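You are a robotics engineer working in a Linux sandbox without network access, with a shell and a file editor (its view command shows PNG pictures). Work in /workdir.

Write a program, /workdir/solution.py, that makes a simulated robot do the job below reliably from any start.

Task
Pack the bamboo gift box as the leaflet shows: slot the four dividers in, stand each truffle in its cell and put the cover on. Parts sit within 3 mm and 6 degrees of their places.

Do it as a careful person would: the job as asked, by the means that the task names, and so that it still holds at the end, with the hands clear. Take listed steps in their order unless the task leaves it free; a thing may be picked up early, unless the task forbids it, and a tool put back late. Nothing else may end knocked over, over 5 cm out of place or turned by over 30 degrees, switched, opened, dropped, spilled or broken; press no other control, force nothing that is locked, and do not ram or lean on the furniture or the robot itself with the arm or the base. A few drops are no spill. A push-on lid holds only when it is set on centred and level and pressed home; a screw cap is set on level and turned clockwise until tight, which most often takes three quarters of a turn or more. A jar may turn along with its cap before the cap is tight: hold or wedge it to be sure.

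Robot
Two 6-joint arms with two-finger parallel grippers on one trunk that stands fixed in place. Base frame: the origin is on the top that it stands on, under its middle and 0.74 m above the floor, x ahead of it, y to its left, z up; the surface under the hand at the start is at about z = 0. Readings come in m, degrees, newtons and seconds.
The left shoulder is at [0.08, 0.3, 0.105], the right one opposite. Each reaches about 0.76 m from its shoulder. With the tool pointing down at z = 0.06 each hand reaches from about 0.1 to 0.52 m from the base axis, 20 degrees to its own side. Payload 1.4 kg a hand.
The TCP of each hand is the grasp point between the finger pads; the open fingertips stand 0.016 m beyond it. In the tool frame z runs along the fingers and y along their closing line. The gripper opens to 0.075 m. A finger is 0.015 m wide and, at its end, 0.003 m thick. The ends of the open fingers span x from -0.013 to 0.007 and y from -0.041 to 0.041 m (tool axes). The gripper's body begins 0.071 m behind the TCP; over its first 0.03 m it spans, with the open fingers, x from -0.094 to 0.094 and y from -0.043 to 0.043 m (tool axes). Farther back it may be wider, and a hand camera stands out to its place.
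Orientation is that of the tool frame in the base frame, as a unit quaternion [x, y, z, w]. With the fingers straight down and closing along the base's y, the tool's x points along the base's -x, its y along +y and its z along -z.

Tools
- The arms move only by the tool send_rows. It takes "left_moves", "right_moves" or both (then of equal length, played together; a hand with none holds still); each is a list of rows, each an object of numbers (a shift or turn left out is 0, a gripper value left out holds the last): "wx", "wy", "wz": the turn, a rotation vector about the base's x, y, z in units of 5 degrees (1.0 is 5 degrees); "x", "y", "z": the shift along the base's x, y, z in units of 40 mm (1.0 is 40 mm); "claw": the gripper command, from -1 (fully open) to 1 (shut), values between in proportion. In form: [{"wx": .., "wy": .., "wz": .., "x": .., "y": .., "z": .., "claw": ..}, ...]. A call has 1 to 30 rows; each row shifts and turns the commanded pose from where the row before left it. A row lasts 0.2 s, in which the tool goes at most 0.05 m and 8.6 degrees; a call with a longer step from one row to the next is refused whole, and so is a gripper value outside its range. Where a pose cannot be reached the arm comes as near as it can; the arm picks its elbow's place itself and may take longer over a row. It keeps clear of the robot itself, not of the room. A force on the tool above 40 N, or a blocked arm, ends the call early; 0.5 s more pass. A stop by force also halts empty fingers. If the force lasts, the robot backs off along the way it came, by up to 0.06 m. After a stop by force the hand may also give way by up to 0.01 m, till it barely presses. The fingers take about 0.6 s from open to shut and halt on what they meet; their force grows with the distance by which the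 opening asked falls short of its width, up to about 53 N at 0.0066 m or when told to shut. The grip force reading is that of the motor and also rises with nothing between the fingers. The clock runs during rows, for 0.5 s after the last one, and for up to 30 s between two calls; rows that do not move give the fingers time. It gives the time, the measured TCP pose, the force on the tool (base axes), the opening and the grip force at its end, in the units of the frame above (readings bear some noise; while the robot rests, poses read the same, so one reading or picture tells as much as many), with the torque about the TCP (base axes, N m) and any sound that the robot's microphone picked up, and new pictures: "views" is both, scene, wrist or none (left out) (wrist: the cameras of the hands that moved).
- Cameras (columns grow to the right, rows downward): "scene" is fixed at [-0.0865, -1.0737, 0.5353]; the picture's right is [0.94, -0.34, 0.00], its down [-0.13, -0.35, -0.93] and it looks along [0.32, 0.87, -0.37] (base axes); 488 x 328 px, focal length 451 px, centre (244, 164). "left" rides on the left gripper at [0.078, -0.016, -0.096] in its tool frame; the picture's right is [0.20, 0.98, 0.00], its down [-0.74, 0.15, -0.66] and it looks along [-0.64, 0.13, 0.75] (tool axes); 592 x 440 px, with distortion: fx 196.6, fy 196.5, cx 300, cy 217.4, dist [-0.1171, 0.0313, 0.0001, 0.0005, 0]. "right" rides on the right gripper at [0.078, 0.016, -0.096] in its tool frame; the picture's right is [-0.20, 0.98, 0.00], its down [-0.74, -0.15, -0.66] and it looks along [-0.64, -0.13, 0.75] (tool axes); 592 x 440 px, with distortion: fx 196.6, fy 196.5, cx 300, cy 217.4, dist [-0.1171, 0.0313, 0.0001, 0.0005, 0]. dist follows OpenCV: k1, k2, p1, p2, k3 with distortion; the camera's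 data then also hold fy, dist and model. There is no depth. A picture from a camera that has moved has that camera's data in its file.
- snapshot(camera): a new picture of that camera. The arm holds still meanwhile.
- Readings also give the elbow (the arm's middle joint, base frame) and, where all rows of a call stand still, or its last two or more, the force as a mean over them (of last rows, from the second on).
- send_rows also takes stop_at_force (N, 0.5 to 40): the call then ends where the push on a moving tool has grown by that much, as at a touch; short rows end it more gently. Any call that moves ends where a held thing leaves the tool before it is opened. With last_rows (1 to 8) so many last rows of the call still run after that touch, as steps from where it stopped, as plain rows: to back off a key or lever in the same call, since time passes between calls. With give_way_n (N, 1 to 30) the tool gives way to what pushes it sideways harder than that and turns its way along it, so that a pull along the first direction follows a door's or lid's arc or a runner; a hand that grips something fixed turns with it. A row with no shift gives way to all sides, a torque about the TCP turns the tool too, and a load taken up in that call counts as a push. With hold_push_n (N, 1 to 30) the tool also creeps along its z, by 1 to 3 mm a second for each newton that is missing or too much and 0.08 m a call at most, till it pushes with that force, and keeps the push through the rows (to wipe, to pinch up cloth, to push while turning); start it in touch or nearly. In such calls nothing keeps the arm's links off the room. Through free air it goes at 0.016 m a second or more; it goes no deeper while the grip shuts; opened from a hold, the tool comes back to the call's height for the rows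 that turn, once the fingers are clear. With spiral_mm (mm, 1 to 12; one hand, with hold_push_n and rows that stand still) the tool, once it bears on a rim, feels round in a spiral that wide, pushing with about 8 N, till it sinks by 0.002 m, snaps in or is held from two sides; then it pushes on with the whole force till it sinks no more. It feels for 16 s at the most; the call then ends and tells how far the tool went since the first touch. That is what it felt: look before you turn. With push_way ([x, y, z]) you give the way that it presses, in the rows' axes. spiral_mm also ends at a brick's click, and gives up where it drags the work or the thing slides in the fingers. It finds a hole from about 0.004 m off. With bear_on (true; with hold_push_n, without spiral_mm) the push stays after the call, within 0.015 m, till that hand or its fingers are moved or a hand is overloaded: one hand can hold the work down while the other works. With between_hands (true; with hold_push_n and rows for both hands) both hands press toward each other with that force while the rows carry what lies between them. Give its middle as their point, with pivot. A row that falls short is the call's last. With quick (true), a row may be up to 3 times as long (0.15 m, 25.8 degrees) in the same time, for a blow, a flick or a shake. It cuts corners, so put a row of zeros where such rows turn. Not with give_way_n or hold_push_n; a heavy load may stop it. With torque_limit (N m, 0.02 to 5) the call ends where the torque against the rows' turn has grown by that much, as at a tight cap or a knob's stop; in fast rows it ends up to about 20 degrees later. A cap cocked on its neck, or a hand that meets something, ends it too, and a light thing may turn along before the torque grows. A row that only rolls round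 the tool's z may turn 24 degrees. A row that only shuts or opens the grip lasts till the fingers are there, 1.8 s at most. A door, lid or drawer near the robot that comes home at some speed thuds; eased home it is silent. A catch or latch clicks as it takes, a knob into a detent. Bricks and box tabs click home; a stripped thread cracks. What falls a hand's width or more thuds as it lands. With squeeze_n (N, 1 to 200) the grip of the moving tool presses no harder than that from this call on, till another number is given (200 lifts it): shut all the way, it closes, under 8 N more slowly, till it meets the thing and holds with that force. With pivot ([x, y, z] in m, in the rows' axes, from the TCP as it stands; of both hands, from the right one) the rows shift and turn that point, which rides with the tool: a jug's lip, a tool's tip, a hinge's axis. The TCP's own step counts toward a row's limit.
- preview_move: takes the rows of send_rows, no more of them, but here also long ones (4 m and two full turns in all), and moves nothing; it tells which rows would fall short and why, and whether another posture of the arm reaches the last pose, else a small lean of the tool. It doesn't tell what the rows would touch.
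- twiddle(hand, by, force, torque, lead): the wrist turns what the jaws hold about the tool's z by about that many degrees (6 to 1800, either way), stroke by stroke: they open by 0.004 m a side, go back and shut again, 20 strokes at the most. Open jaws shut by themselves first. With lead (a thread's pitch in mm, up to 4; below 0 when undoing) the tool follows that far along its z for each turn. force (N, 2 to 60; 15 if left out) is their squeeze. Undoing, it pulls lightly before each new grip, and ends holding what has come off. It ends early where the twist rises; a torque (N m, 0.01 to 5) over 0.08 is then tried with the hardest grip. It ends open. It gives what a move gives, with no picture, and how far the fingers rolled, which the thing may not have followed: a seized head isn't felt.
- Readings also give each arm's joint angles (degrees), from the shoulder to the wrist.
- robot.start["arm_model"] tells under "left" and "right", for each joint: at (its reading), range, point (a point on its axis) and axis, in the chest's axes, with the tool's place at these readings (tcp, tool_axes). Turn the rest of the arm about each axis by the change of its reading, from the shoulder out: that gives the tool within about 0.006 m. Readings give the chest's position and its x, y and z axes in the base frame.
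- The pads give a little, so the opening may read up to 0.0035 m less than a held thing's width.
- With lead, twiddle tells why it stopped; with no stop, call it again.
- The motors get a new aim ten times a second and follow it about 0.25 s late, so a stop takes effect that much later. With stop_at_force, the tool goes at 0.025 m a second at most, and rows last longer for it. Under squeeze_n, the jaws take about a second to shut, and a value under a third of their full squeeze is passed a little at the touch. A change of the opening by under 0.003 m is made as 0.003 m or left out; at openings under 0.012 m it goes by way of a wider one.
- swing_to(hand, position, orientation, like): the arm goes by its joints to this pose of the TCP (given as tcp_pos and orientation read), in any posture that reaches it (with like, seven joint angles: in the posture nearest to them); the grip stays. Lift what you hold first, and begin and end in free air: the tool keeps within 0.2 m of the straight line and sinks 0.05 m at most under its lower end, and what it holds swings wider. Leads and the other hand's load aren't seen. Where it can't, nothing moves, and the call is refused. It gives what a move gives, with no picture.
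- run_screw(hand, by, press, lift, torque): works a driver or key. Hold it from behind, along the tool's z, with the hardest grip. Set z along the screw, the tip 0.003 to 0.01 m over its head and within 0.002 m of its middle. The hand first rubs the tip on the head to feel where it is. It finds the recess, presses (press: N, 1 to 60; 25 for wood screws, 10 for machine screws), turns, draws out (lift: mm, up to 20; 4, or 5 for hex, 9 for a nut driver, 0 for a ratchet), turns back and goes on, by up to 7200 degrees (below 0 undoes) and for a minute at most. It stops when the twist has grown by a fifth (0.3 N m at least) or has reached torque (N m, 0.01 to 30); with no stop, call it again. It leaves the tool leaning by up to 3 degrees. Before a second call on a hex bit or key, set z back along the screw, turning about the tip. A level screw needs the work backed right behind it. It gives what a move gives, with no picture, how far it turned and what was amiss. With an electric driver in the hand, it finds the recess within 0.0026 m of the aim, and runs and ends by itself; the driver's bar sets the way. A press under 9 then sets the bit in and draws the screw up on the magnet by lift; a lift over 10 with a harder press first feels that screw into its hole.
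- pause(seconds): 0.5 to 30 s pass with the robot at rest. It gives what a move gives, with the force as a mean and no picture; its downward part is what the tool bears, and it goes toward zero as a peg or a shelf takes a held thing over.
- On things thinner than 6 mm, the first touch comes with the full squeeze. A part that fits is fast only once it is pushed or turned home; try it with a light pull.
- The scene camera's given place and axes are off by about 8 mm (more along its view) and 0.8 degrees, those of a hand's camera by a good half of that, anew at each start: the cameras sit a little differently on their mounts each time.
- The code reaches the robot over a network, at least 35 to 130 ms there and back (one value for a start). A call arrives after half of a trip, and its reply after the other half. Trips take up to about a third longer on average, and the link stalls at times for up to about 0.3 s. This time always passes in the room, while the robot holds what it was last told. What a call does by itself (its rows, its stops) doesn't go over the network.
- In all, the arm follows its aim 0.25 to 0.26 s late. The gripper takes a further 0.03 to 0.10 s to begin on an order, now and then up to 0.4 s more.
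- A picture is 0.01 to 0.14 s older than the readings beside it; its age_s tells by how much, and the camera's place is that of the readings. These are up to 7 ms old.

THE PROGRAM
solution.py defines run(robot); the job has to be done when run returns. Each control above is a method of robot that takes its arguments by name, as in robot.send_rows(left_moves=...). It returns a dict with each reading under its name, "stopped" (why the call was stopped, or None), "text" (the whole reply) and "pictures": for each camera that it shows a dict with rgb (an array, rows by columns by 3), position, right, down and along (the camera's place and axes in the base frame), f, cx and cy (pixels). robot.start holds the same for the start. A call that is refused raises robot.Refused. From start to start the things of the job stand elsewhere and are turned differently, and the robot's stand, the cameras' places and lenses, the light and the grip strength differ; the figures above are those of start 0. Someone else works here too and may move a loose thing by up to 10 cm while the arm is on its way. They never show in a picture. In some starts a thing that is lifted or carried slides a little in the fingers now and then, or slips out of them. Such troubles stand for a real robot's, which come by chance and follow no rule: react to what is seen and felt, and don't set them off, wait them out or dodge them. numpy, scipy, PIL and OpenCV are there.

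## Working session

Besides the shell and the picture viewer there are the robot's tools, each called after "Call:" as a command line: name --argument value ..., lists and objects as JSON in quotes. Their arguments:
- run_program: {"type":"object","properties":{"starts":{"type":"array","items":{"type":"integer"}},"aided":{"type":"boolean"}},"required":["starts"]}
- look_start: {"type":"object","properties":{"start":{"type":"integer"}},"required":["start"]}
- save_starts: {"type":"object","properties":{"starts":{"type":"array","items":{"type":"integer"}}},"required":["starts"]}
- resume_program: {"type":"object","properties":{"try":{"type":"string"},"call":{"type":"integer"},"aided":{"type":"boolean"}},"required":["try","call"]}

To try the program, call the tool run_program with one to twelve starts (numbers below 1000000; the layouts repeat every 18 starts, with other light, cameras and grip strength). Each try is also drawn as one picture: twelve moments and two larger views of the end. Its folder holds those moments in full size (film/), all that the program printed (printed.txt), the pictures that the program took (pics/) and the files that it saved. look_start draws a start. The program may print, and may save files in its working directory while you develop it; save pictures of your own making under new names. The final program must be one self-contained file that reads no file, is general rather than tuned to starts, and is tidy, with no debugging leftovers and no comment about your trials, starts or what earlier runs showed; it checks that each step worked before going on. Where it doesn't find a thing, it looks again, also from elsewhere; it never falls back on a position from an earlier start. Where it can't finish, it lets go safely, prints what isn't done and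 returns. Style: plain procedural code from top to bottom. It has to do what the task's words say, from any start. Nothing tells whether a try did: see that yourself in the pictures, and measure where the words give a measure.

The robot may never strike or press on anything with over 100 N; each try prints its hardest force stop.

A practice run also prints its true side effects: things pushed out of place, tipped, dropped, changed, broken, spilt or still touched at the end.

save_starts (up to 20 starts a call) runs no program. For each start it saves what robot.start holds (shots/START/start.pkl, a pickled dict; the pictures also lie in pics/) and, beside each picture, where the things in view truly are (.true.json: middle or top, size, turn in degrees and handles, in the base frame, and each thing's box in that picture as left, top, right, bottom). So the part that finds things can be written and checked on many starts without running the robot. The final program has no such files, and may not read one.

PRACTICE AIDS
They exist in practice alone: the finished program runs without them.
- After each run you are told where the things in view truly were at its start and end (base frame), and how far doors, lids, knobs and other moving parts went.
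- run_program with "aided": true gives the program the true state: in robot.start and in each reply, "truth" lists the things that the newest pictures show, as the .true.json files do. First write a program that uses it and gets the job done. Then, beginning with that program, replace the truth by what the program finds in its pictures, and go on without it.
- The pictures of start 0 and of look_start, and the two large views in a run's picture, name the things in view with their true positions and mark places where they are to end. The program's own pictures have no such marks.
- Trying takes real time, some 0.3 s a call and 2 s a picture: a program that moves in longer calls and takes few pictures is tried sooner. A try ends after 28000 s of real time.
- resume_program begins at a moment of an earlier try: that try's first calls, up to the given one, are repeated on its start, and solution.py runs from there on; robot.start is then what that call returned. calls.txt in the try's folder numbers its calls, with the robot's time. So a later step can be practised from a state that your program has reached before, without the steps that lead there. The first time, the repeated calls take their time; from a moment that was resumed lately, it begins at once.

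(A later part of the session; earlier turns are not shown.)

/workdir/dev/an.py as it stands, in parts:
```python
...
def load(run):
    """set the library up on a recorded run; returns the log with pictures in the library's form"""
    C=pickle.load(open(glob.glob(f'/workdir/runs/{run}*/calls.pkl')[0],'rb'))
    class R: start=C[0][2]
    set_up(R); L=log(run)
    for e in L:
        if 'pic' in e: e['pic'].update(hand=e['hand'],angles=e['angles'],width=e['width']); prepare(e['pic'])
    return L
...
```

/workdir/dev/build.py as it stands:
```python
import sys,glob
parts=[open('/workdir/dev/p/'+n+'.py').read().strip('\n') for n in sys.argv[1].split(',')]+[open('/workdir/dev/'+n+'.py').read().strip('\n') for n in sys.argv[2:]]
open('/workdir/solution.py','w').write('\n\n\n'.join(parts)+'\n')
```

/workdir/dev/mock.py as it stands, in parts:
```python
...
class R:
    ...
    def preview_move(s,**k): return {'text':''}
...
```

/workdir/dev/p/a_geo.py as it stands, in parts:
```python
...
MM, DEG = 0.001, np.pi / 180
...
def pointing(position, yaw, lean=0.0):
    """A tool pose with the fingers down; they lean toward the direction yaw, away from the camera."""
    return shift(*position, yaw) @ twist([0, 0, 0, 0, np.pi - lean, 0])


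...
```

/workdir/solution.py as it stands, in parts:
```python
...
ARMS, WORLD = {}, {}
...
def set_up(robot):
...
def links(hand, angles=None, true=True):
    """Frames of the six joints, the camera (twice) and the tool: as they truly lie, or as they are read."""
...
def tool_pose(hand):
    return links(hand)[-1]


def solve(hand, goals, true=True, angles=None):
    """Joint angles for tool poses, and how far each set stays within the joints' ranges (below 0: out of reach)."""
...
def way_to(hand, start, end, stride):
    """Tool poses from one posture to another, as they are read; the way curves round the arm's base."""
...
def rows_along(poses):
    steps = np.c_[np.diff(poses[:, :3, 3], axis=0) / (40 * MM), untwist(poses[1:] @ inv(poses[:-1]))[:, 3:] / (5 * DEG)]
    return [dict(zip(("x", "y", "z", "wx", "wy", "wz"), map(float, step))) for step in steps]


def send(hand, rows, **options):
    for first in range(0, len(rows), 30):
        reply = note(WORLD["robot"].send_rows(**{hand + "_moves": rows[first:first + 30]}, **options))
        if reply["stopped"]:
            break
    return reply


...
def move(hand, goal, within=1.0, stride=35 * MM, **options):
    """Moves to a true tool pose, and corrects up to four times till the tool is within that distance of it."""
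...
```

```bash
cd /workdir; python - <<'E'
import pickle,numpy as np,re
R=pickle.load(open('runs/011_start2/d.pkl','rb'))
seen=set()
for P,lean,yaw,k,r,q in R:
    if k=='?':
        t=re.sub(r'[-\d.]+','#',r['text'])
        if t not in seen: seen.add(t); print(P,lean,yaw,r)
    elif k=='R': print(r)
for P in dict.fromkeys(r[0] for r in R):
    for lean in(-20,0,20):
        print(P,lean,[ (r[2],'x' if r[3]=='x' else len(r[4]['text'])) for r in R if r[0]==P and r[1]==lean])
E
```

```text
(0.3, -0.3) -20 -135 {'stopped': None, 'text': 'every row is in reach', 'every row is in reach': '', 'truth': [{'name': 'bamboo gift box', 'centre': [0.253, 0.01, 0.013], 'size': [0.176, 0.176, 0.026], 'yaw': -162.0, 'tilt': 0, 'foot_top_z': [0.0, 0.026]}, {'name': 'notched divider', 'centre': [0.239, 0.218, 0.021], 'size': [0.151, 0.003, 0.018], 'yaw': -89.0, 'tilt': 0, 'foot_top_z': [0.012, 0.03]}, {'name': 'notched divider', 'centre': [0.275, 0.219, 0.021], 'size': [0.151, 0.003, 0.018], 'yaw': -89.0, 'tilt': 0, 'foot_top_z': [0.012, 0.03]}, {'name': 'notched divider', 'centre': [0.311, 0.22, 0.021], 'size': [0.151, 0.003, 0.018], 'yaw': -89.0, 'tilt': 180, 'foot_top_z': [0.012, 0.03]}, {'name': 'notched divider', 'centre': [0.347, 0.221, 0.021], 'size': [0.151, 0.003, 0.018], 'yaw': -89.0, 'tilt': 180, 'foot_top_z': [0.012, 0.03]}, {'name': 'dark chocolate truffle', 'centre': [0.142, -0.233, 0.014], 'size': [0.027, 0.027, 0.028], 'yaw': -42.0, 'tilt': 0, 'foot_top_z': [0.0, 0.028]}, {'name': 'dark chocolate truffle', 'centre': [0.334, -0.264, 0.02], 'size': [0.027, 0.027, 0.028], 'yaw': 66.0, 'tilt': 0, 'foot_top_z': [0.006, 0.034]}, {'name': 'dark chocolate truffle', 'centre': [0.262, -0.326, 0.017], 'size': [0.027, 0.027, 0.028], 'yaw': 124.0, 'tilt': 19, 'foot_top_z': [-0.002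, 0.036]}, {'name': 'dark chocolate truffle', 'centre': [0.142, -0.293, 0.014], 'size': [0.027, 0.027, 0.028], 'yaw': 25.0, 'tilt': 0, 'foot_top_z': [0.0, 0.028]}, {'name': 'white chocolate truffle', 'centre': [0.415, -0.195, 0.02], 'size': [0.027, 0.027, 0.028], 'yaw': 169.0, 'tilt': 0, 'foot_top_z': [0.006, 0.034]}, {'name': 'white chocolate truffle', 'centre': [0.488, -0.22, 0.014], 'size': [0.027, 0.027, 0.028], 'yaw': 118.0, 'tilt': 0, 'foot_top_z': [0.0, 0.028]}, {'name': 'white chocolate truffle', 'centre': [0.203, -0.269, 0.014], 'size': [0.027, 0.027, 0.028], 'yaw': 88.0, 'tilt': 0, 'foot_top_z': [0.0, 0.028]}, {'name': 'white chocolate truffle', 'centre': [0.445, 0.07, 0.014], 'size': [0.027, 0.027, 0.028], 'yaw': 163.0, 'tilt': 0, 'foot_top_z': [0.0, 0.028]}, {'name': 'pink chocolate truffle', 'centre': [0.44, 0.021, 0.014], 'size': [0.027, 0.027, 0.028], 'yaw': 107.0, 'tilt': 0, 'foot_top_z': [0.0, 0.028]}, {'name': 'clear box cover', 'centre': [0.567, 0.283, 0.03], 'size': [0.168, 0.168, 0.06], 'yaw': 81.0, 'tilt': 0, 'foot_top_z': [0.0, 0.06]}, {'name': 'slate board', 'centre': [0.333, -0.22, 0.003], 'size': [0.19, 0.19, 0.006], 'yaw': -90.0, 'tilt': 0, 'foot_top_z': [0.0, 0.006]}], 'pictures': {}}
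(0.142, -0.293) -20 -135 {'stopped': None, 'text': "right hand would fall short: row 1 (row 1: the arm would meet the robot's body; short by 0.064 m and 31.0 degrees; no clear posture reaches the last pose from here)", 'right hand would fall short': "row 1 (row 1: the arm would meet the robot's body; short by 0.064 m and 31.0 degrees; no clear posture reaches the last pose from here)", 'truth': [{'name': 'bamboo gift box', 'centre': [0.253, 0.01, 0.013], 'size': [0.176, 0.176, 0.026], 'yaw': -162.0, 'tilt': 0, 'foot_top_z': [0.0, 0.026]}, {'name': 'notched divider', 'centre': [0.239, 0.218, 0.021], 'size': [0.151, 0.003, 0.018], 'yaw': -89.0, 'tilt': 0, 'foot_top_z': [0.012, 0.03]}, {'name': 'notched divider', 'centre': [0.275, 0.219, 0.021], 'size': [0.151, 0.003, 0.018], 'yaw': -89.0, 'tilt': 0, 'foot_top_z': [0.012, 0.03]}, {'name': 'notched divider', 'centre': [0.311, 0.22, 0.021], 'size': [0.151, 0.003, 0.018], 'yaw': -89.0, 'tilt': 180, 'foot_top_z': [0.012, 0.03]}, {'name': 'notched divider', 'centre': [0.347, 0.221, 0.021], 'size': [0.151, 0.003, 0.018], 'yaw': -89.0, 'tilt': 180, 'foot_top_z': [0.012, 0.03]}, {'name': 'dark chocolate truffle', 'centre': [0.142, -0.233, 0.014], 'size': [0.027, 0.027, 0.028], 'yaw': -42.0, 'tilt': 0, 'foot_top_z': [0.0, 0.028]}, {'name': 'dark chocolate truffle', 'centre': [0.334, -0.264, 0.02], 'size': [0.027, 0.027, 0.028], 'yaw': 66.0, 'tilt': 0, 'foot_top_z': [0.006, 0.034]}, {'name': 'dark chocolate truffle', 'centre': [0.262, -0.326, 0.017], 'size': [0.027, 0.027, 0.028], 'yaw': 124.0, 'tilt': 19, 'foot_top_z': [-0.002, 0.036]}, {'name': 'dark chocolate truffle', 'centre': [0.142, -0.293, 0.014], 'size': [0.027, 0.027, 0.028], 'yaw': 25.0, 'tilt': 0, 'foot_top_z': [0.0, 0.028]}, {'name': 'white chocolate truffle', 'centre':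 [0.415, -0.195, 0.02], 'size': [0.027, 0.027, 0.028], 'yaw': 169.0, 'tilt': 0, 'foot_top_z': [0.006, 0.034]}, {'name': 'white chocolate truffle', 'centre': [0.488, -0.22, 0.014], 'size': [0.027, 0.027, 0.028], 'yaw': 118.0, 'tilt': 0, 'foot_top_z': [0.0, 0.028]}, {'name': 'white chocolate truffle', 'centre': [0.203, -0.269, 0.014], 'size': [0.027, 0.027, 0.028], 'yaw': 88.0, 'tilt': 0, 'foot_top_z': [0.0, 0.028]}, {'name': 'white chocolate truffle', 'centre': [0.445, 0.07, 0.014], 'size': [0.027, 0.027, 0.028], 'yaw': 163.0, 'tilt': 0, 'foot_top_z': [0.0, 0.028]}, {'name': 'pink chocolate truffle', 'centre': [0.44, 0.021, 0.014], 'size': [0.027, 0.027, 0.028], 'yaw': 107.0, 'tilt': 0, 'foot_top_z': [0.0, 0.028]}, {'name': 'clear box cover', 'centre': [0.567, 0.283, 0.03], 'size': [0.168, 0.168, 0.06], 'yaw': 81.0, 'tilt': 0, 'foot_top_z': [0.0, 0.06]}, {'name': 'slate board', 'centre': [0.333, -0.22, 0.003], 'size': [0.19, 0.19, 0.006], 'yaw': -90.0, 'tilt': 0, 'foot_top_z': [0.0, 0.006]}], 'pictures': {}}
(0.142, -0.293) -20 0 {'stopped': None, 'text': "right hand would fall short: row 1 (row 1: the arm would meet the robot's body; short by 0.037 m and 3.0 degrees; no clear posture reaches the last pose from here; it does with the tool turned by [-28.0, 0.0, 10.0] degrees about the base axes)", 'right hand would fall short': "row 1 (row 1: the arm would meet the robot's body; short by 0.037 m and 3.0 degrees; no clear posture reaches the last pose from here; it does with the tool turned by [-28.0, 0.0, 10.0] degrees about the base axes)", 'truth': [{'name': 'bamboo gift box', 'centre': [0.253, 0.01, 0.013], 'size': [0.176, 0.176, 0.026], 'yaw': -162.0, 'tilt': 0, 'foot_top_z': [0.0, 0.026]}, {'name': 'notched divider', 'centre': [0.239, 0.218, 0.021], 'size': [0.151, 0.003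, 0.018], 'yaw': -89.0, 'tilt': 0, 'foot_top_z': [0.012, 0.03]}, {'name': 'notched divider', 'centre': [0.275, 0.219, 0.021], 'size': [0.151, 0.003, 0.018], 'yaw': -89.0, 'tilt': 0, 'foot_top_z': [0.012, 0.03]}, {'name': 'notched divider', 'centre': [0.311, 0.22, 0.021], 'size': [0.151, 0.003, 0.018], 'yaw': -89.0, 'tilt': 180, 'foot_top_z': [0.012, 0.03]}, {'name': 'notched divider', 'centre': [0.347, 0.221, 0.021], 'size': [0.151, 0.003, 0.018], 'yaw': -89.0, 'tilt': 180, 'foot_top_z': [0.012, 0.03]}, {'name': 'dark chocolate truffle', 'centre': [0.142, -0.233, 0.014], 'size': [0.027, 0.027, 0.028], 'yaw': -42.0, 'tilt': 0, 'foot_top_z': [0.0, 0.028]}, {'name': 'dark chocolate truffle', 'centre': [0.334, -0.264, 0.02], 'size': [0.027, 0.027, 0.028], 'yaw': 66.0, 'tilt': 0, 'foot_top_z': [0.006, 0.034]}, {'name': 'dark chocolate truffle', 'centre': [0.262, -0.326, 0.017], 'size': [0.027, 0.027, 0.028], 'yaw': 124.0, 'tilt': 19, 'foot_top_z': [-0.002, 0.036]}, {'name': 'dark chocolate truffle', 'centre': [0.142, -0.293, 0.014], 'size': [0.027, 0.027, 0.028], 'yaw': 25.0, 'tilt': 0, 'foot_top_z': [0.0, 0.028]}, {'name': 'white chocolate truffle', 'centre': [0.415, -0.195, 0.02], 'size': [0.027, 0.027, 0.028], 'yaw': 169.0, 'tilt': 0, 'foot_top_z': [0.006, 0.034]}, {'name': 'white chocolate truffle', 'centre': [0.488, -0.22, 0.014], 'size': [0.027, 0.027, 0.028], 'yaw': 118.0, 'tilt': 0, 'foot_top_z': [0.0, 0.028]}, {'name': 'white chocolate truffle', 'centre': [0.203, -0.269, 0.014], 'size': [0.027, 0.027, 0.028], 'yaw': 88.0, 'tilt': 0, 'foot_top_z': [0.0, 0.028]}, {'name': 'white chocolate truffle', 'centre': [0.445, 0.07, 0.014], 'size': [0.027, 0.027, 0.028], 'yaw': 163.0, 'tilt': 0, 'foot_top_z': [0.0, 0.028]}, {'name': 'pink chocolate truffle', 'centre': [0.44, 0.021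, 0.014], 'size': [0.027, 0.027, 0.028], 'yaw': 107.0, 'tilt': 0, 'foot_top_z': [0.0, 0.028]}, {'name': 'clear box cover', 'centre': [0.567, 0.283, 0.03], 'size': [0.168, 0.168, 0.06], 'yaw': 81.0, 'tilt': 0, 'foot_top_z': [0.0, 0.06]}, {'name': 'slate board', 'centre': [0.333, -0.22, 0.003], 'size': [0.19, 0.19, 0.006], 'yaw': -90.0, 'tilt': 0, 'foot_top_z': [0.0, 0.006]}], 'pictures': {}}
(0.075, -0.068) -20 -180 {'stopped': None, 'text': 'right hand would fall short: row 1 (row 1: joint 6 at its end (1 is at the shoulder); short by 0.192 m and 84.0 degrees; no clear posture reaches the last pose from here; it does with the tool turned by [20.0, 21.0, 7.0] degrees about the base axes)', 'right hand would fall short': 'row 1 (row 1: joint 6 at its end (1 is at the shoulder); short by 0.192 m and 84.0 degrees; no clear posture reaches the last pose from here; it does with the tool turned by [20.0, 21.0, 7.0] degrees about the base axes)', 'truth': [{'name': 'bamboo gift box', 'centre': [0.253, 0.01, 0.013], 'size': [0.176, 0.176, 0.026], 'yaw': -162.0, 'tilt': 0, 'foot_top_z': [0.0, 0.026]}, {'name': 'notched divider', 'centre': [0.239, 0.218, 0.021], 'size': [0.151, 0.003, 0.018], 'yaw': -89.0, 'tilt': 0, 'foot_top_z': [0.012, 0.03]}, {'name': 'notched divider', 'centre': [0.275, 0.219, 0.021], 'size': [0.151, 0.003, 0.018], 'yaw': -89.0, 'tilt': 0, 'foot_top_z': [0.012, 0.03]}, {'name': 'notched divider', 'centre': [0.311, 0.22, 0.021], 'size': [0.151, 0.003, 0.018], 'yaw': -89.0, 'tilt': 180, 'foot_top_z': [0.012, 0.03]}, {'name': 'notched divider', 'centre': [0.347, 0.221, 0.021], 'size': [0.151, 0.003, 0.018], 'yaw': -89.0, 'tilt': 180, 'foot_top_z': [0.012, 0.03]}, {'name': 'dark chocolate truffle', 'centre': [0.142, -0.233, 0.014], 'size': [0.027, 0.027, 0.028], 'yaw':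 -42.0, 'tilt': 0, 'foot_top_z': [0.0, 0.028]}, {'name': 'dark chocolate truffle', 'centre': [0.334, -0.264, 0.02], 'size': [0.027, 0.027, 0.028], 'yaw': 66.0, 'tilt': 0, 'foot_top_z': [0.006, 0.034]}, {'name': 'dark chocolate truffle', 'centre': [0.262, -0.326, 0.017], 'size': [0.027, 0.027, 0.028], 'yaw': 124.0, 'tilt': 19, 'foot_top_z': [-0.002, 0.036]}, {'name': 'dark chocolate truffle', 'centre': [0.142, -0.293, 0.014], 'size': [0.027, 0.027, 0.028], 'yaw': 25.0, 'tilt': 0, 'foot_top_z': [0.0, 0.028]}, {'name': 'white chocolate truffle', 'centre': [0.415, -0.195, 0.02], 'size': [0.027, 0.027, 0.028], 'yaw': 169.0, 'tilt': 0, 'foot_top_z': [0.006, 0.034]}, {'name': 'white chocolate truffle', 'centre': [0.488, -0.22, 0.014], 'size': [0.027, 0.027, 0.028], 'yaw': 118.0, 'tilt': 0, 'foot_top_z': [0.0, 0.028]}, {'name': 'white chocolate truffle', 'centre': [0.203, -0.269, 0.014], 'size': [0.027, 0.027, 0.028], 'yaw': 88.0, 'tilt': 0, 'foot_top_z': [0.0, 0.028]}, {'name': 'white chocolate truffle', 'centre': [0.445, 0.07, 0.014], 'size': [0.027, 0.027, 0.028], 'yaw': 163.0, 'tilt': 0, 'foot_top_z': [0.0, 0.028]}, {'name': 'pink chocolate truffle', 'centre': [0.44, 0.021, 0.014], 'size': [0.027, 0.027, 0.028], 'yaw': 107.0, 'tilt': 0, 'foot_top_z': [0.0, 0.028]}, {'name': 'clear box cover', 'centre': [0.567, 0.283, 0.03], 'size': [0.168, 0.168, 0.06], 'yaw': 81.0, 'tilt': 0, 'foot_top_z': [0.0, 0.06]}, {'name': 'slate board', 'centre': [0.333, -0.22, 0.003], 'size': [0.19, 0.19, 0.006], 'yaw': -90.0, 'tilt': 0, 'foot_top_z': [0.0, 0.006]}], 'pictures': {}}
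(0.075, -0.068) -20 -135 {'stopped': None, 'text': 'right hand would fall short: row 1 (row 1: joint 6 at its end (1 is at the shoulder); short by 0.145 m and 48.0 degrees; no clear posture reaches the last pose from here)', 'right hand would fall short': 'row 1 (row 1: joint 6 at its end (1 is at the shoulder); short by 0.145 m and 48.0 degrees; no clear posture reaches the last pose from here)', 'truth': [{'name': 'bamboo gift box', 'centre': [0.253, 0.01, 0.013], 'size': [0.176, 0.176, 0.026], 'yaw': -162.0, 'tilt': 0, 'foot_top_z': [0.0, 0.026]}, {'name': 'notched divider', 'centre': [0.239, 0.218, 0.021], 'size': [0.151, 0.003, 0.018], 'yaw': -89.0, 'tilt': 0, 'foot_top_z': [0.012, 0.03]}, {'name': 'notched divider', 'centre': [0.275, 0.219, 0.021], 'size': [0.151, 0.003, 0.018], 'yaw': -89.0, 'tilt': 0, 'foot_top_z': [0.012, 0.03]}, {'name': 'notched divider', 'centre': [0.311, 0.22, 0.021], 'size': [0.151, 0.003, 0.018], 'yaw': -89.0, 'tilt': 180, 'foot_top_z': [0.012, 0.03]}, {'name': 'notched divider', 'centre': [0.347, 0.221, 0.021], 'size': [0.151, 0.003, 0.018], 'yaw': -89.0, 'tilt': 180, 'foot_top_z': [0.012, 0.03]}, {'name': 'dark chocolate truffle', 'centre': [0.142, -0.233, 0.014], 'size': [0.027, 0.027, 0.028], 'yaw': -42.0, 'tilt': 0, 'foot_top_z': [0.0, 0.028]}, {'name': 'dark chocolate truffle', 'centre': [0.334, -0.264, 0.02], 'size': [0.027, 0.027, 0.028], 'yaw': 66.0, 'tilt': 0, 'foot_top_z': [0.006, 0.034]}, {'name': 'dark chocolate truffle', 'centre': [0.262, -0.326, 0.017], 'size': [0.027, 0.027, 0.028], 'yaw': 124.0, 'tilt': 19, 'foot_top_z': [-0.002, 0.036]}, {'name': 'dark chocolate truffle', 'centre': [0.142, -0.293, 0.014], 'size': [0.027, 0.027, 0.028], 'yaw': 25.0, 'tilt': 0, 'foot_top_z': [0.0, 0.028]}, {'name': 'white chocolate truffle',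 'centre': [0.415, -0.195, 0.02], 'size': [0.027, 0.027, 0.028], 'yaw': 169.0, 'tilt': 0, 'foot_top_z': [0.006, 0.034]}, {'name': 'white chocolate truffle', 'centre': [0.488, -0.22, 0.014], 'size': [0.027, 0.027, 0.028], 'yaw': 118.0, 'tilt': 0, 'foot_top_z': [0.0, 0.028]}, {'name': 'white chocolate truffle', 'centre': [0.203, -0.269, 0.014], 'size': [0.027, 0.027, 0.028], 'yaw': 88.0, 'tilt': 0, 'foot_top_z': [0.0, 0.028]}, {'name': 'white chocolate truffle', 'centre': [0.445, 0.07, 0.014], 'size': [0.027, 0.027, 0.028], 'yaw': 163.0, 'tilt': 0, 'foot_top_z': [0.0, 0.028]}, {'name': 'pink chocolate truffle', 'centre': [0.44, 0.021, 0.014], 'size': [0.027, 0.027, 0.028], 'yaw': 107.0, 'tilt': 0, 'foot_top_z': [0.0, 0.028]}, {'name': 'clear box cover', 'centre': [0.567, 0.283, 0.03], 'size': [0.168, 0.168, 0.06], 'yaw': 81.0, 'tilt': 0, 'foot_top_z': [0.0, 0.06]}, {'name': 'slate board', 'centre': [0.333, -0.22, 0.003], 'size': [0.19, 0.19, 0.006], 'yaw': -90.0, 'tilt': 0, 'foot_top_z': [0.0, 0.006]}], 'pictures': {}}
(0.067, -0.121) -20 -180 {'stopped': None, 'text': "right hand would fall short: row 1 (row 1: the arm would meet the robot's body; short by 0.174 m and 80.0 degrees; another posture of the arm reaches the last pose)", 'right hand would fall short': "row 1 (row 1: the arm would meet the robot's body; short by 0.174 m and 80.0 degrees; another posture of the arm reaches the last pose)", 'truth': [{'name': 'bamboo gift box', 'centre': [0.253, 0.01, 0.013], 'size': [0.176, 0.176, 0.026], 'yaw': -162.0, 'tilt': 0, 'foot_top_z': [0.0, 0.026]}, {'name': 'notched divider', 'centre': [0.239, 0.218, 0.021], 'size': [0.151, 0.003, 0.018], 'yaw': -89.0, 'tilt': 0, 'foot_top_z': [0.012, 0.03]}, {'name': 'notched divider', 'centre': [0.275, 0.219, 0.021], 'size': [0.151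, 0.003, 0.018], 'yaw': -89.0, 'tilt': 0, 'foot_top_z': [0.012, 0.03]}, {'name': 'notched divider', 'centre': [0.311, 0.22, 0.021], 'size': [0.151, 0.003, 0.018], 'yaw': -89.0, 'tilt': 180, 'foot_top_z': [0.012, 0.03]}, {'name': 'notched divider', 'centre': [0.347, 0.221, 0.021], 'size': [0.151, 0.003, 0.018], 'yaw': -89.0, 'tilt': 180, 'foot_top_z': [0.012, 0.03]}, {'name': 'dark chocolate truffle', 'centre': [0.142, -0.233, 0.014], 'size': [0.027, 0.027, 0.028], 'yaw': -42.0, 'tilt': 0, 'foot_top_z': [0.0, 0.028]}, {'name': 'dark chocolate truffle', 'centre': [0.334, -0.264, 0.02], 'size': [0.027, 0.027, 0.028], 'yaw': 66.0, 'tilt': 0, 'foot_top_z': [0.006, 0.034]}, {'name': 'dark chocolate truffle', 'centre': [0.262, -0.326, 0.017], 'size': [0.027, 0.027, 0.028], 'yaw': 124.0, 'tilt': 19, 'foot_top_z': [-0.002, 0.036]}, {'name': 'dark chocolate truffle', 'centre': [0.142, -0.293, 0.014], 'size': [0.027, 0.027, 0.028], 'yaw': 25.0, 'tilt': 0, 'foot_top_z': [0.0, 0.028]}, {'name': 'white chocolate truffle', 'centre': [0.415, -0.195, 0.02], 'size': [0.027, 0.027, 0.028], 'yaw': 169.0, 'tilt': 0, 'foot_top_z': [0.006, 0.034]}, {'name': 'white chocolate truffle', 'centre': [0.488, -0.22, 0.014], 'size': [0.027, 0.027, 0.028], 'yaw': 118.0, 'tilt': 0, 'foot_top_z': [0.0, 0.028]}, {'name': 'white chocolate truffle', 'centre': [0.203, -0.269, 0.014], 'size': [0.027, 0.027, 0.028], 'yaw': 88.0, 'tilt': 0, 'foot_top_z': [0.0, 0.028]}, {'name': 'white chocolate truffle', 'centre': [0.445, 0.07, 0.014], 'size': [0.027, 0.027, 0.028], 'yaw': 163.0, 'tilt': 0, 'foot_top_z': [0.0, 0.028]}, {'name': 'pink chocolate truffle', 'centre': [0.44, 0.021, 0.014], 'size': [0.027, 0.027, 0.028], 'yaw': 107.0, 'tilt': 0, 'foot_top_z': [0.0, 0.028]}, {'name': 'clear box cover', 'centre': [0.567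, 0.283, 0.03], 'size': [0.168, 0.168, 0.06], 'yaw': 81.0, 'tilt': 0, 'foot_top_z': [0.0, 0.06]}, {'name': 'slate board', 'centre': [0.333, -0.22, 0.003], 'size': [0.19, 0.19, 0.006], 'yaw': -90.0, 'tilt': 0, 'foot_top_z': [0.0, 0.006]}], 'pictures': {}}
(0.067, -0.121) 0 -180 {'stopped': None, 'text': 'right hand would fall short: row 1 (row 1: joint 6 at its end (1 is at the shoulder); short by 0.178 m and 82.0 degrees; another posture of the arm reaches the last pose)', 'right hand would fall short': 'row 1 (row 1: joint 6 at its end (1 is at the shoulder); short by 0.178 m and 82.0 degrees; another posture of the arm reaches the last pose)', 'truth': [{'name': 'bamboo gift box', 'centre': [0.253, 0.01, 0.013], 'size': [0.176, 0.176, 0.026], 'yaw': -162.0, 'tilt': 0, 'foot_top_z': [0.0, 0.026]}, {'name': 'notched divider', 'centre': [0.239, 0.218, 0.021], 'size': [0.151, 0.003, 0.018], 'yaw': -89.0, 'tilt': 0, 'foot_top_z': [0.012, 0.03]}, {'name': 'notched divider', 'centre': [0.275, 0.219, 0.021], 'size': [0.151, 0.003, 0.018], 'yaw': -89.0, 'tilt': 0, 'foot_top_z': [0.012, 0.03]}, {'name': 'notched divider', 'centre': [0.311, 0.22, 0.021], 'size': [0.151, 0.003, 0.018], 'yaw': -89.0, 'tilt': 180, 'foot_top_z': [0.012, 0.03]}, {'name': 'notched divider', 'centre': [0.347, 0.221, 0.021], 'size': [0.151, 0.003, 0.018], 'yaw': -89.0, 'tilt': 180, 'foot_top_z': [0.012, 0.03]}, {'name': 'dark chocolate truffle', 'centre': [0.142, -0.233, 0.014], 'size': [0.027, 0.027, 0.028], 'yaw': -42.0, 'tilt': 0, 'foot_top_z': [0.0, 0.028]}, {'name': 'dark chocolate truffle', 'centre': [0.334, -0.264, 0.02], 'size': [0.027, 0.027, 0.028], 'yaw': 66.0, 'tilt': 0, 'foot_top_z': [0.006, 0.034]}, {'name': 'dark chocolate truffle', 'centre': [0.262, -0.326, 0.017], 'size': [0.027, 0.027,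 0.028], 'yaw': 124.0, 'tilt': 19, 'foot_top_z': [-0.002, 0.036]}, {'name': 'dark chocolate truffle', 'centre': [0.142, -0.293, 0.014], 'size': [0.027, 0.027, 0.028], 'yaw': 25.0, 'tilt': 0, 'foot_top_z': [0.0, 0.028]}, {'name': 'white chocolate truffle', 'centre': [0.415, -0.195, 0.02], 'size': [0.027, 0.027, 0.028], 'yaw': 169.0, 'tilt': 0, 'foot_top_z': [0.006, 0.034]}, {'name': 'white chocolate truffle', 'centre': [0.488, -0.22, 0.014], 'size': [0.027, 0.027, 0.028], 'yaw': 118.0, 'tilt': 0, 'foot_top_z': [0.0, 0.028]}, {'name': 'white chocolate truffle', 'centre': [0.203, -0.269, 0.014], 'size': [0.027, 0.027, 0.028], 'yaw': 88.0, 'tilt': 0, 'foot_top_z': [0.0, 0.028]}, {'name': 'white chocolate truffle', 'centre': [0.445, 0.07, 0.014], 'size': [0.027, 0.027, 0.028], 'yaw': 163.0, 'tilt': 0, 'foot_top_z': [0.0, 0.028]}, {'name': 'pink chocolate truffle', 'centre': [0.44, 0.021, 0.014], 'size': [0.027, 0.027, 0.028], 'yaw': 107.0, 'tilt': 0, 'foot_top_z': [0.0, 0.028]}, {'name': 'clear box cover', 'centre': [0.567, 0.283, 0.03], 'size': [0.168, 0.168, 0.06], 'yaw': 81.0, 'tilt': 0, 'foot_top_z': [0.0, 0.06]}, {'name': 'slate board', 'centre': [0.333, -0.22, 0.003], 'size': [0.19, 0.19, 0.006], 'yaw': -90.0, 'tilt': 0, 'foot_top_z': [0.0, 0.006]}], 'pictures': {}}
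(0.3, -0.3) -20 [(-180, 'x'), (-135, 21), (-90, 21), (-45, 21), (0, 21), (45, 21), (90, 21), (135, 21)]
(0.3, -0.3) 0 [(-180, 'x'), (-135, 'x'), (-90, 21), (-45, 21), (0, 21), (45, 21), (90, 21), (135, 'x')]
(0.3, -0.3) 20 [(-180, 'x'), (-135, 'x'), (-90, 21), (-45, 21), (0, 21), (45, 21), (90, 21), (135, 'x')]
(0.142, -0.293) -20 [(-180, 'x'), (-135, 164), (-90, 164), (-45, 21), (0, 243), (45, 243), (90, 164), (135, 164)]
(0.142, -0.293) 0 [(-180, 'x'), (-135, 164), (-90, 164), (-45, 240), (0, 243), (45, 242), (90, 163), (135, 164)]
(0.142, -0.293) 20 [(-180, 'x'), (-135, 'x'), (-90, 164), (-45, 163), (0, 163), (45, 164), (90, 164), (135, 'x')]
(0.075, -0.068) -20 [(-180, 249), (-135, 170), (-90, 'x'), (-45, 21), (0, 21), (45, 21), (90, 243), (135, 242)]
(0.075, -0.068) 0 [(-180, 248), (-135, 'x'), (-90, 'x'), (-45, 'x'), (0, 21), (45, 21), (90, 240), (135, 242)]
(0.075, -0.068) 20 [(-180, 249), (-135, 'x'), (-90, 'x'), (-45, 'x'), (0, 21), (45, 241), (90, 241), (135, 21)]
(0.067, -0.121) -20 [(-180, 164), (-135, 247), (-90, 'x'), (-45, 244), (0, 21), (45, 21), (90, 242), (135, 243)]
(0.067, -0.121) 0 [(-180, 170), (-135, 'x'), (-90, 'x'), (-45, 'x'), (0, 21), (45, 21), (90, 241), (135, 21)]
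(0.067, -0.121) 20 [(-180, 170), (-135, 'x'), (-90, 'x'), (-45, 'x'), (0, 21), (45, 21), (90, 246), (135, 21)]
(0.142, -0.23) -20 [(-180, 164), (-135, 'x'), (-90, 164), (-45, 243), (0, 21), (45, 242), (90, 163), (135, 164)]
(0.142, -0.23) 0 [(-180, 'x'), (-135, 'x'), (-90, 164), (-45, 243), (0, 21), (45, 243), (90, 163), (135, 164)]
(0.142, -0.23) 20 [(-180, 'x'), (-135, 'x'), (-90, 'x'), (-45, 245), (0, 244), (45, 164), (90, 164), (135, 245)]
```

```bash
cd /workdir; cat > dev/e7.py <<'E'
def run(robot):
    set_up(robot); h='right'; R=[]
    move(h,pointing((.3,-.3,.09),0))
    def prev(goal):
        here=links(h,ARMS[h]['aim'],False)[-1]
        (end,),(m,)=solve(h,goal)
        if m<0: return 'x'
        p=way_to(h,ARMS[h]['angles'],end,.035)[[-1]]
        t=robot.preview_move(right_moves=rows_along(np.concatenate([[here],p])))['text']
        return '.' if 'every' in t else 'o' if 'another' in t else '#'
    for P in[(.142,-.293),(.142,-.23),(.075,-.068)]:
      for z in(.027,.06,.09):
        for lean in(-33,-25,-15,0,15):
            print(P,z,'%3d'%lean,''.join(prev(pointing((*P,z),yaw*DEG,lean*DEG)) for yaw in range(-120,166,15)))
    print(move(h,pointing((.142,-.293,.07),0))['text'][:400])
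    print(tool_pose(h)[:3,3],links(h,ARMS[h]['aim'],False)[-1][:3,3])
    print(send(h,[{'z':.5}])['text'][:300]); print(tool_pose(h)[:3,3])
E
cd dev; python build.py a_geo,b_arm e7
```

```text
(no output)
```

Call:
run_program --starts '[2]'

```text
start 2: the program ran to its end; ended at 38 s after 757 calls; force stops 0; side effects: none; picture: runs/012_start2/film.png
truly, at the start (base frame, m): bamboo gift box middle [0.253, 0.01, 0.013], turned -162.0 degrees; notched divider middle [0.239, 0.218, 0.021], turned -89.0 degrees; notched divider middle [0.275, 0.219, 0.021], turned -89.0 degrees; notched divider middle [0.311, 0.22, 0.021], turned -89.0 degrees; notched divider middle [0.347, 0.221, 0.021], turned -89.0 degrees; dark chocolate truffle middle [0.142, -0.233, 0.014], turned -42.0 degrees; dark chocolate truffle middle [0.334, -0.264, 0.02], turned 66.0 degrees; dark chocolate truffle middle [0.262, -0.326, 0.017], turned 124.0 degrees; dark chocolate truffle middle [0.142, -0.293, 0.014], turned 25.0 degrees; white chocolate truffle middle [0.415, -0.195, 0.02], turned 169.0 degrees; white chocolate truffle middle [0.488, -0.22, 0.014], turned 118.0 degrees; white chocolate truffle middle [0.203, -0.269, 0.014], turned 88.0 degrees; white chocolate truffle middle [0.445, 0.07, 0.014], turned 163.0 degrees; pink chocolate truffle middle [0.44, 0.021, 0.014], turned 107.0 degrees; clear box cover middle [0.567, 0.283, 0.03], turned 81.0 degrees; slate board middle [0.333, -0.22, 0.003], turned -90.0 degrees
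truly, at the end (base frame, m): bamboo gift box middle [0.253, 0.01, 0.013], turned -162.0 degrees; notched divider middle [0.239, 0.218, 0.021], turned -89.0 degrees; notched divider middle [0.275, 0.219, 0.021], turned -89.0 degrees; notched divider middle [0.311, 0.22, 0.021], turned -89.0 degrees; notched divider middle [0.347, 0.221, 0.021], turned -89.0 degrees; dark chocolate truffle middle [0.142, -0.233, 0.014], turned -42.0 degrees; dark chocolate truffle middle [0.334, -0.264, 0.02], turned 66.0 degrees; dark chocolate truffle middle [0.262, -0.326, 0.017], turned 124.0 degrees; dark chocolate truffle middle [0.142, -0.293, 0.014], turned 25.0 degrees; white chocolate truffle middle [0.415, -0.195, 0.02], turned 169.0 degrees; white chocolate truffle middle [0.488, -0.22, 0.014], turned 118.0 degrees; white chocolate truffle middle [0.203, -0.269, 0.014], turned 88.0 degrees; white chocolate truffle middle [0.445, 0.07, 0.014], turned 163.0 degrees; pink chocolate truffle middle [0.44, 0.021, 0.014], turned 107.0 degrees; clear box cover middle [0.567, 0.283, 0.03], turned 81.0 degrees; divider stand middle [0.293, 0.219, 0.01], turned -89.0 degrees
3) 0.06   0 ###################x
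(0.142, -0.293) 0.06  15 x################xxx
(0.142, -0.293) 0.09 -33 #######..########xxx
(0.142, -0.293) 0.09 -25 x######..########xxx
(0.142, -0.293) 0.09 -15 #######.#########xxx
(0.142, -0.293) 0.09   0 x######.#########xxx
(0.142, -0.293) 0.09  15 xx#####.#######xxxxx
(0.142, -0.23) 0.027 -33 ######.......#######
(0.142, -0.23) 0.027 -25 ######.....#########
(0.142, -0.23) 0.027 -15 #######...##########
(0.142, -0.23) 0.027   0 xx######.###########
(0.142, -0.23) 0.027  15 xxx################x
(0.142, -0.23) 0.06 -33 x#####......########
(0.142, -0.23) 0.06 -25 ######......########
(0.142, -0.23) 0.06 -15 #######....#########
(0.142, -0.23) 0.06   0 xx######..##########
(0.142, -0.23) 0.06  15 xxx#####.o#########x
(0.142, -0.23) 0.09 -33 xx####..........####
(0.142, -0.23) 0.09 -25 x#####..........####
(0.142, -0.23) 0.09 -15 #######.........####
(0.142, -0.23) 0.09   0 xx#####....##..#####
(0.142, -0.23) 0.09  15 xxx#####..#########x
(0.075, -0.068) 0.027 -33 xxxxx.......########
(0.075, -0.068) 0.027 -25 xxxxx.......########
(0.075, -0.068) 0.027 -15 xxxxx.......########
(0.075, -0.068) 0.027   0 xxxxxx##....########
(0.075, -0.068) 0.027  15 xxxxxx##.....###...#
(0.075, -0.068) 0.06 -33 xxxxx........xx#####
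(0.075, -0.068) 0.06 -25 xxxxx.........######
(0.075, -0.068) 0.06 -15 xxxxx.........######
(0.075, -0.068) 0.06   0 xxxxxx........######
(0.075, -0.068) 0.06  15 xxxxxx##.......#....
(0.075, -0.068) 0.09 -33 xxxxx......xxxxxx###
(0.075, -0.068) 0.09 -25 xxxxx.........x#####
(0.075, -0.068) 0.09 -15 xxxxx..........#####
(0.075, -0.068) 0.09   0 xxxxxx.........##..#
(0.075, -0.068) 0.09  15 xxxxxx##............
time_s: 37.3
left_tcp_pos: [0.3995, 0.296, 0.1329]
left_orientation: [-0.003, 1.0, -0.005, 0.004]
left_wrist_force: [0.2, -0.3, -0.3]
left_torque: [0.0, 0.01, 0.0]
left_grip_width: 0.075
left_gripper_force: 0.0
left_joint angles: [0.3, 24.8, 0.0, 72.4, 82.3, 89.4, 0.7]
left_elbow: [0.191, 0.2987, 0.345]
right_tcp_pos: [0.1874, -0.291, 0.0744]
right_orientation: [-0.002, 1.0, 0.002, 0.0]
right_wris
[ 0.18739552 -0.29099961  0.07440005] [ 0.18747717 -0.29103082  0.07430332]
time_s: 38.1
left_tcp_pos: [0.3995, 0.296, 0.1329]
left_orientation: [-0.003, 1.0, -0.005, 0.004]
left_wrist_force: [0.6, 0.5, 0.0]
left_torque: [0.01, 0.0, 0.03]
left_grip_width: 0.075
left_gripper_force: 0.1
left_joint angles: [0.3, 24.9, 0.0, 72.4, 82.3, 89.4, 0.7]
left_elbow: [0.191, 0.2987, 0.3
[ 0.18979998 -0.2907      0.09219895]
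```

```bash
cd /workdir; head -10 runs/012_start2/printed.txt; tail -3 runs/012_start2/calls.txt | cut -c1-300; grep -h -o "[^\"]*out of reach[^\"]*" -r runs/*/calls.txt | head -3 | cut -c1-300
```

```text
(0.142, -0.293) 0.027 -33 ####....############
(0.142, -0.293) 0.027 -25 #####..#############
(0.142, -0.293) 0.027 -15 #####..#############
(0.142, -0.293) 0.027   0 ###################x
(0.142, -0.293) 0.027  15 x################xxx
(0.142, -0.293) 0.06 -33 ######...##########x
(0.142, -0.293) 0.06 -25 ######..###########x
(0.142, -0.293) 0.06 -15 ######..###########x
(0.142, -0.293) 0.06   0 ###################x
(0.142, -0.293) 0.06  15 x################xxx
755 36.0 s preview_move
756 37.3 s send_rows
757 38.1 s send_rows
```

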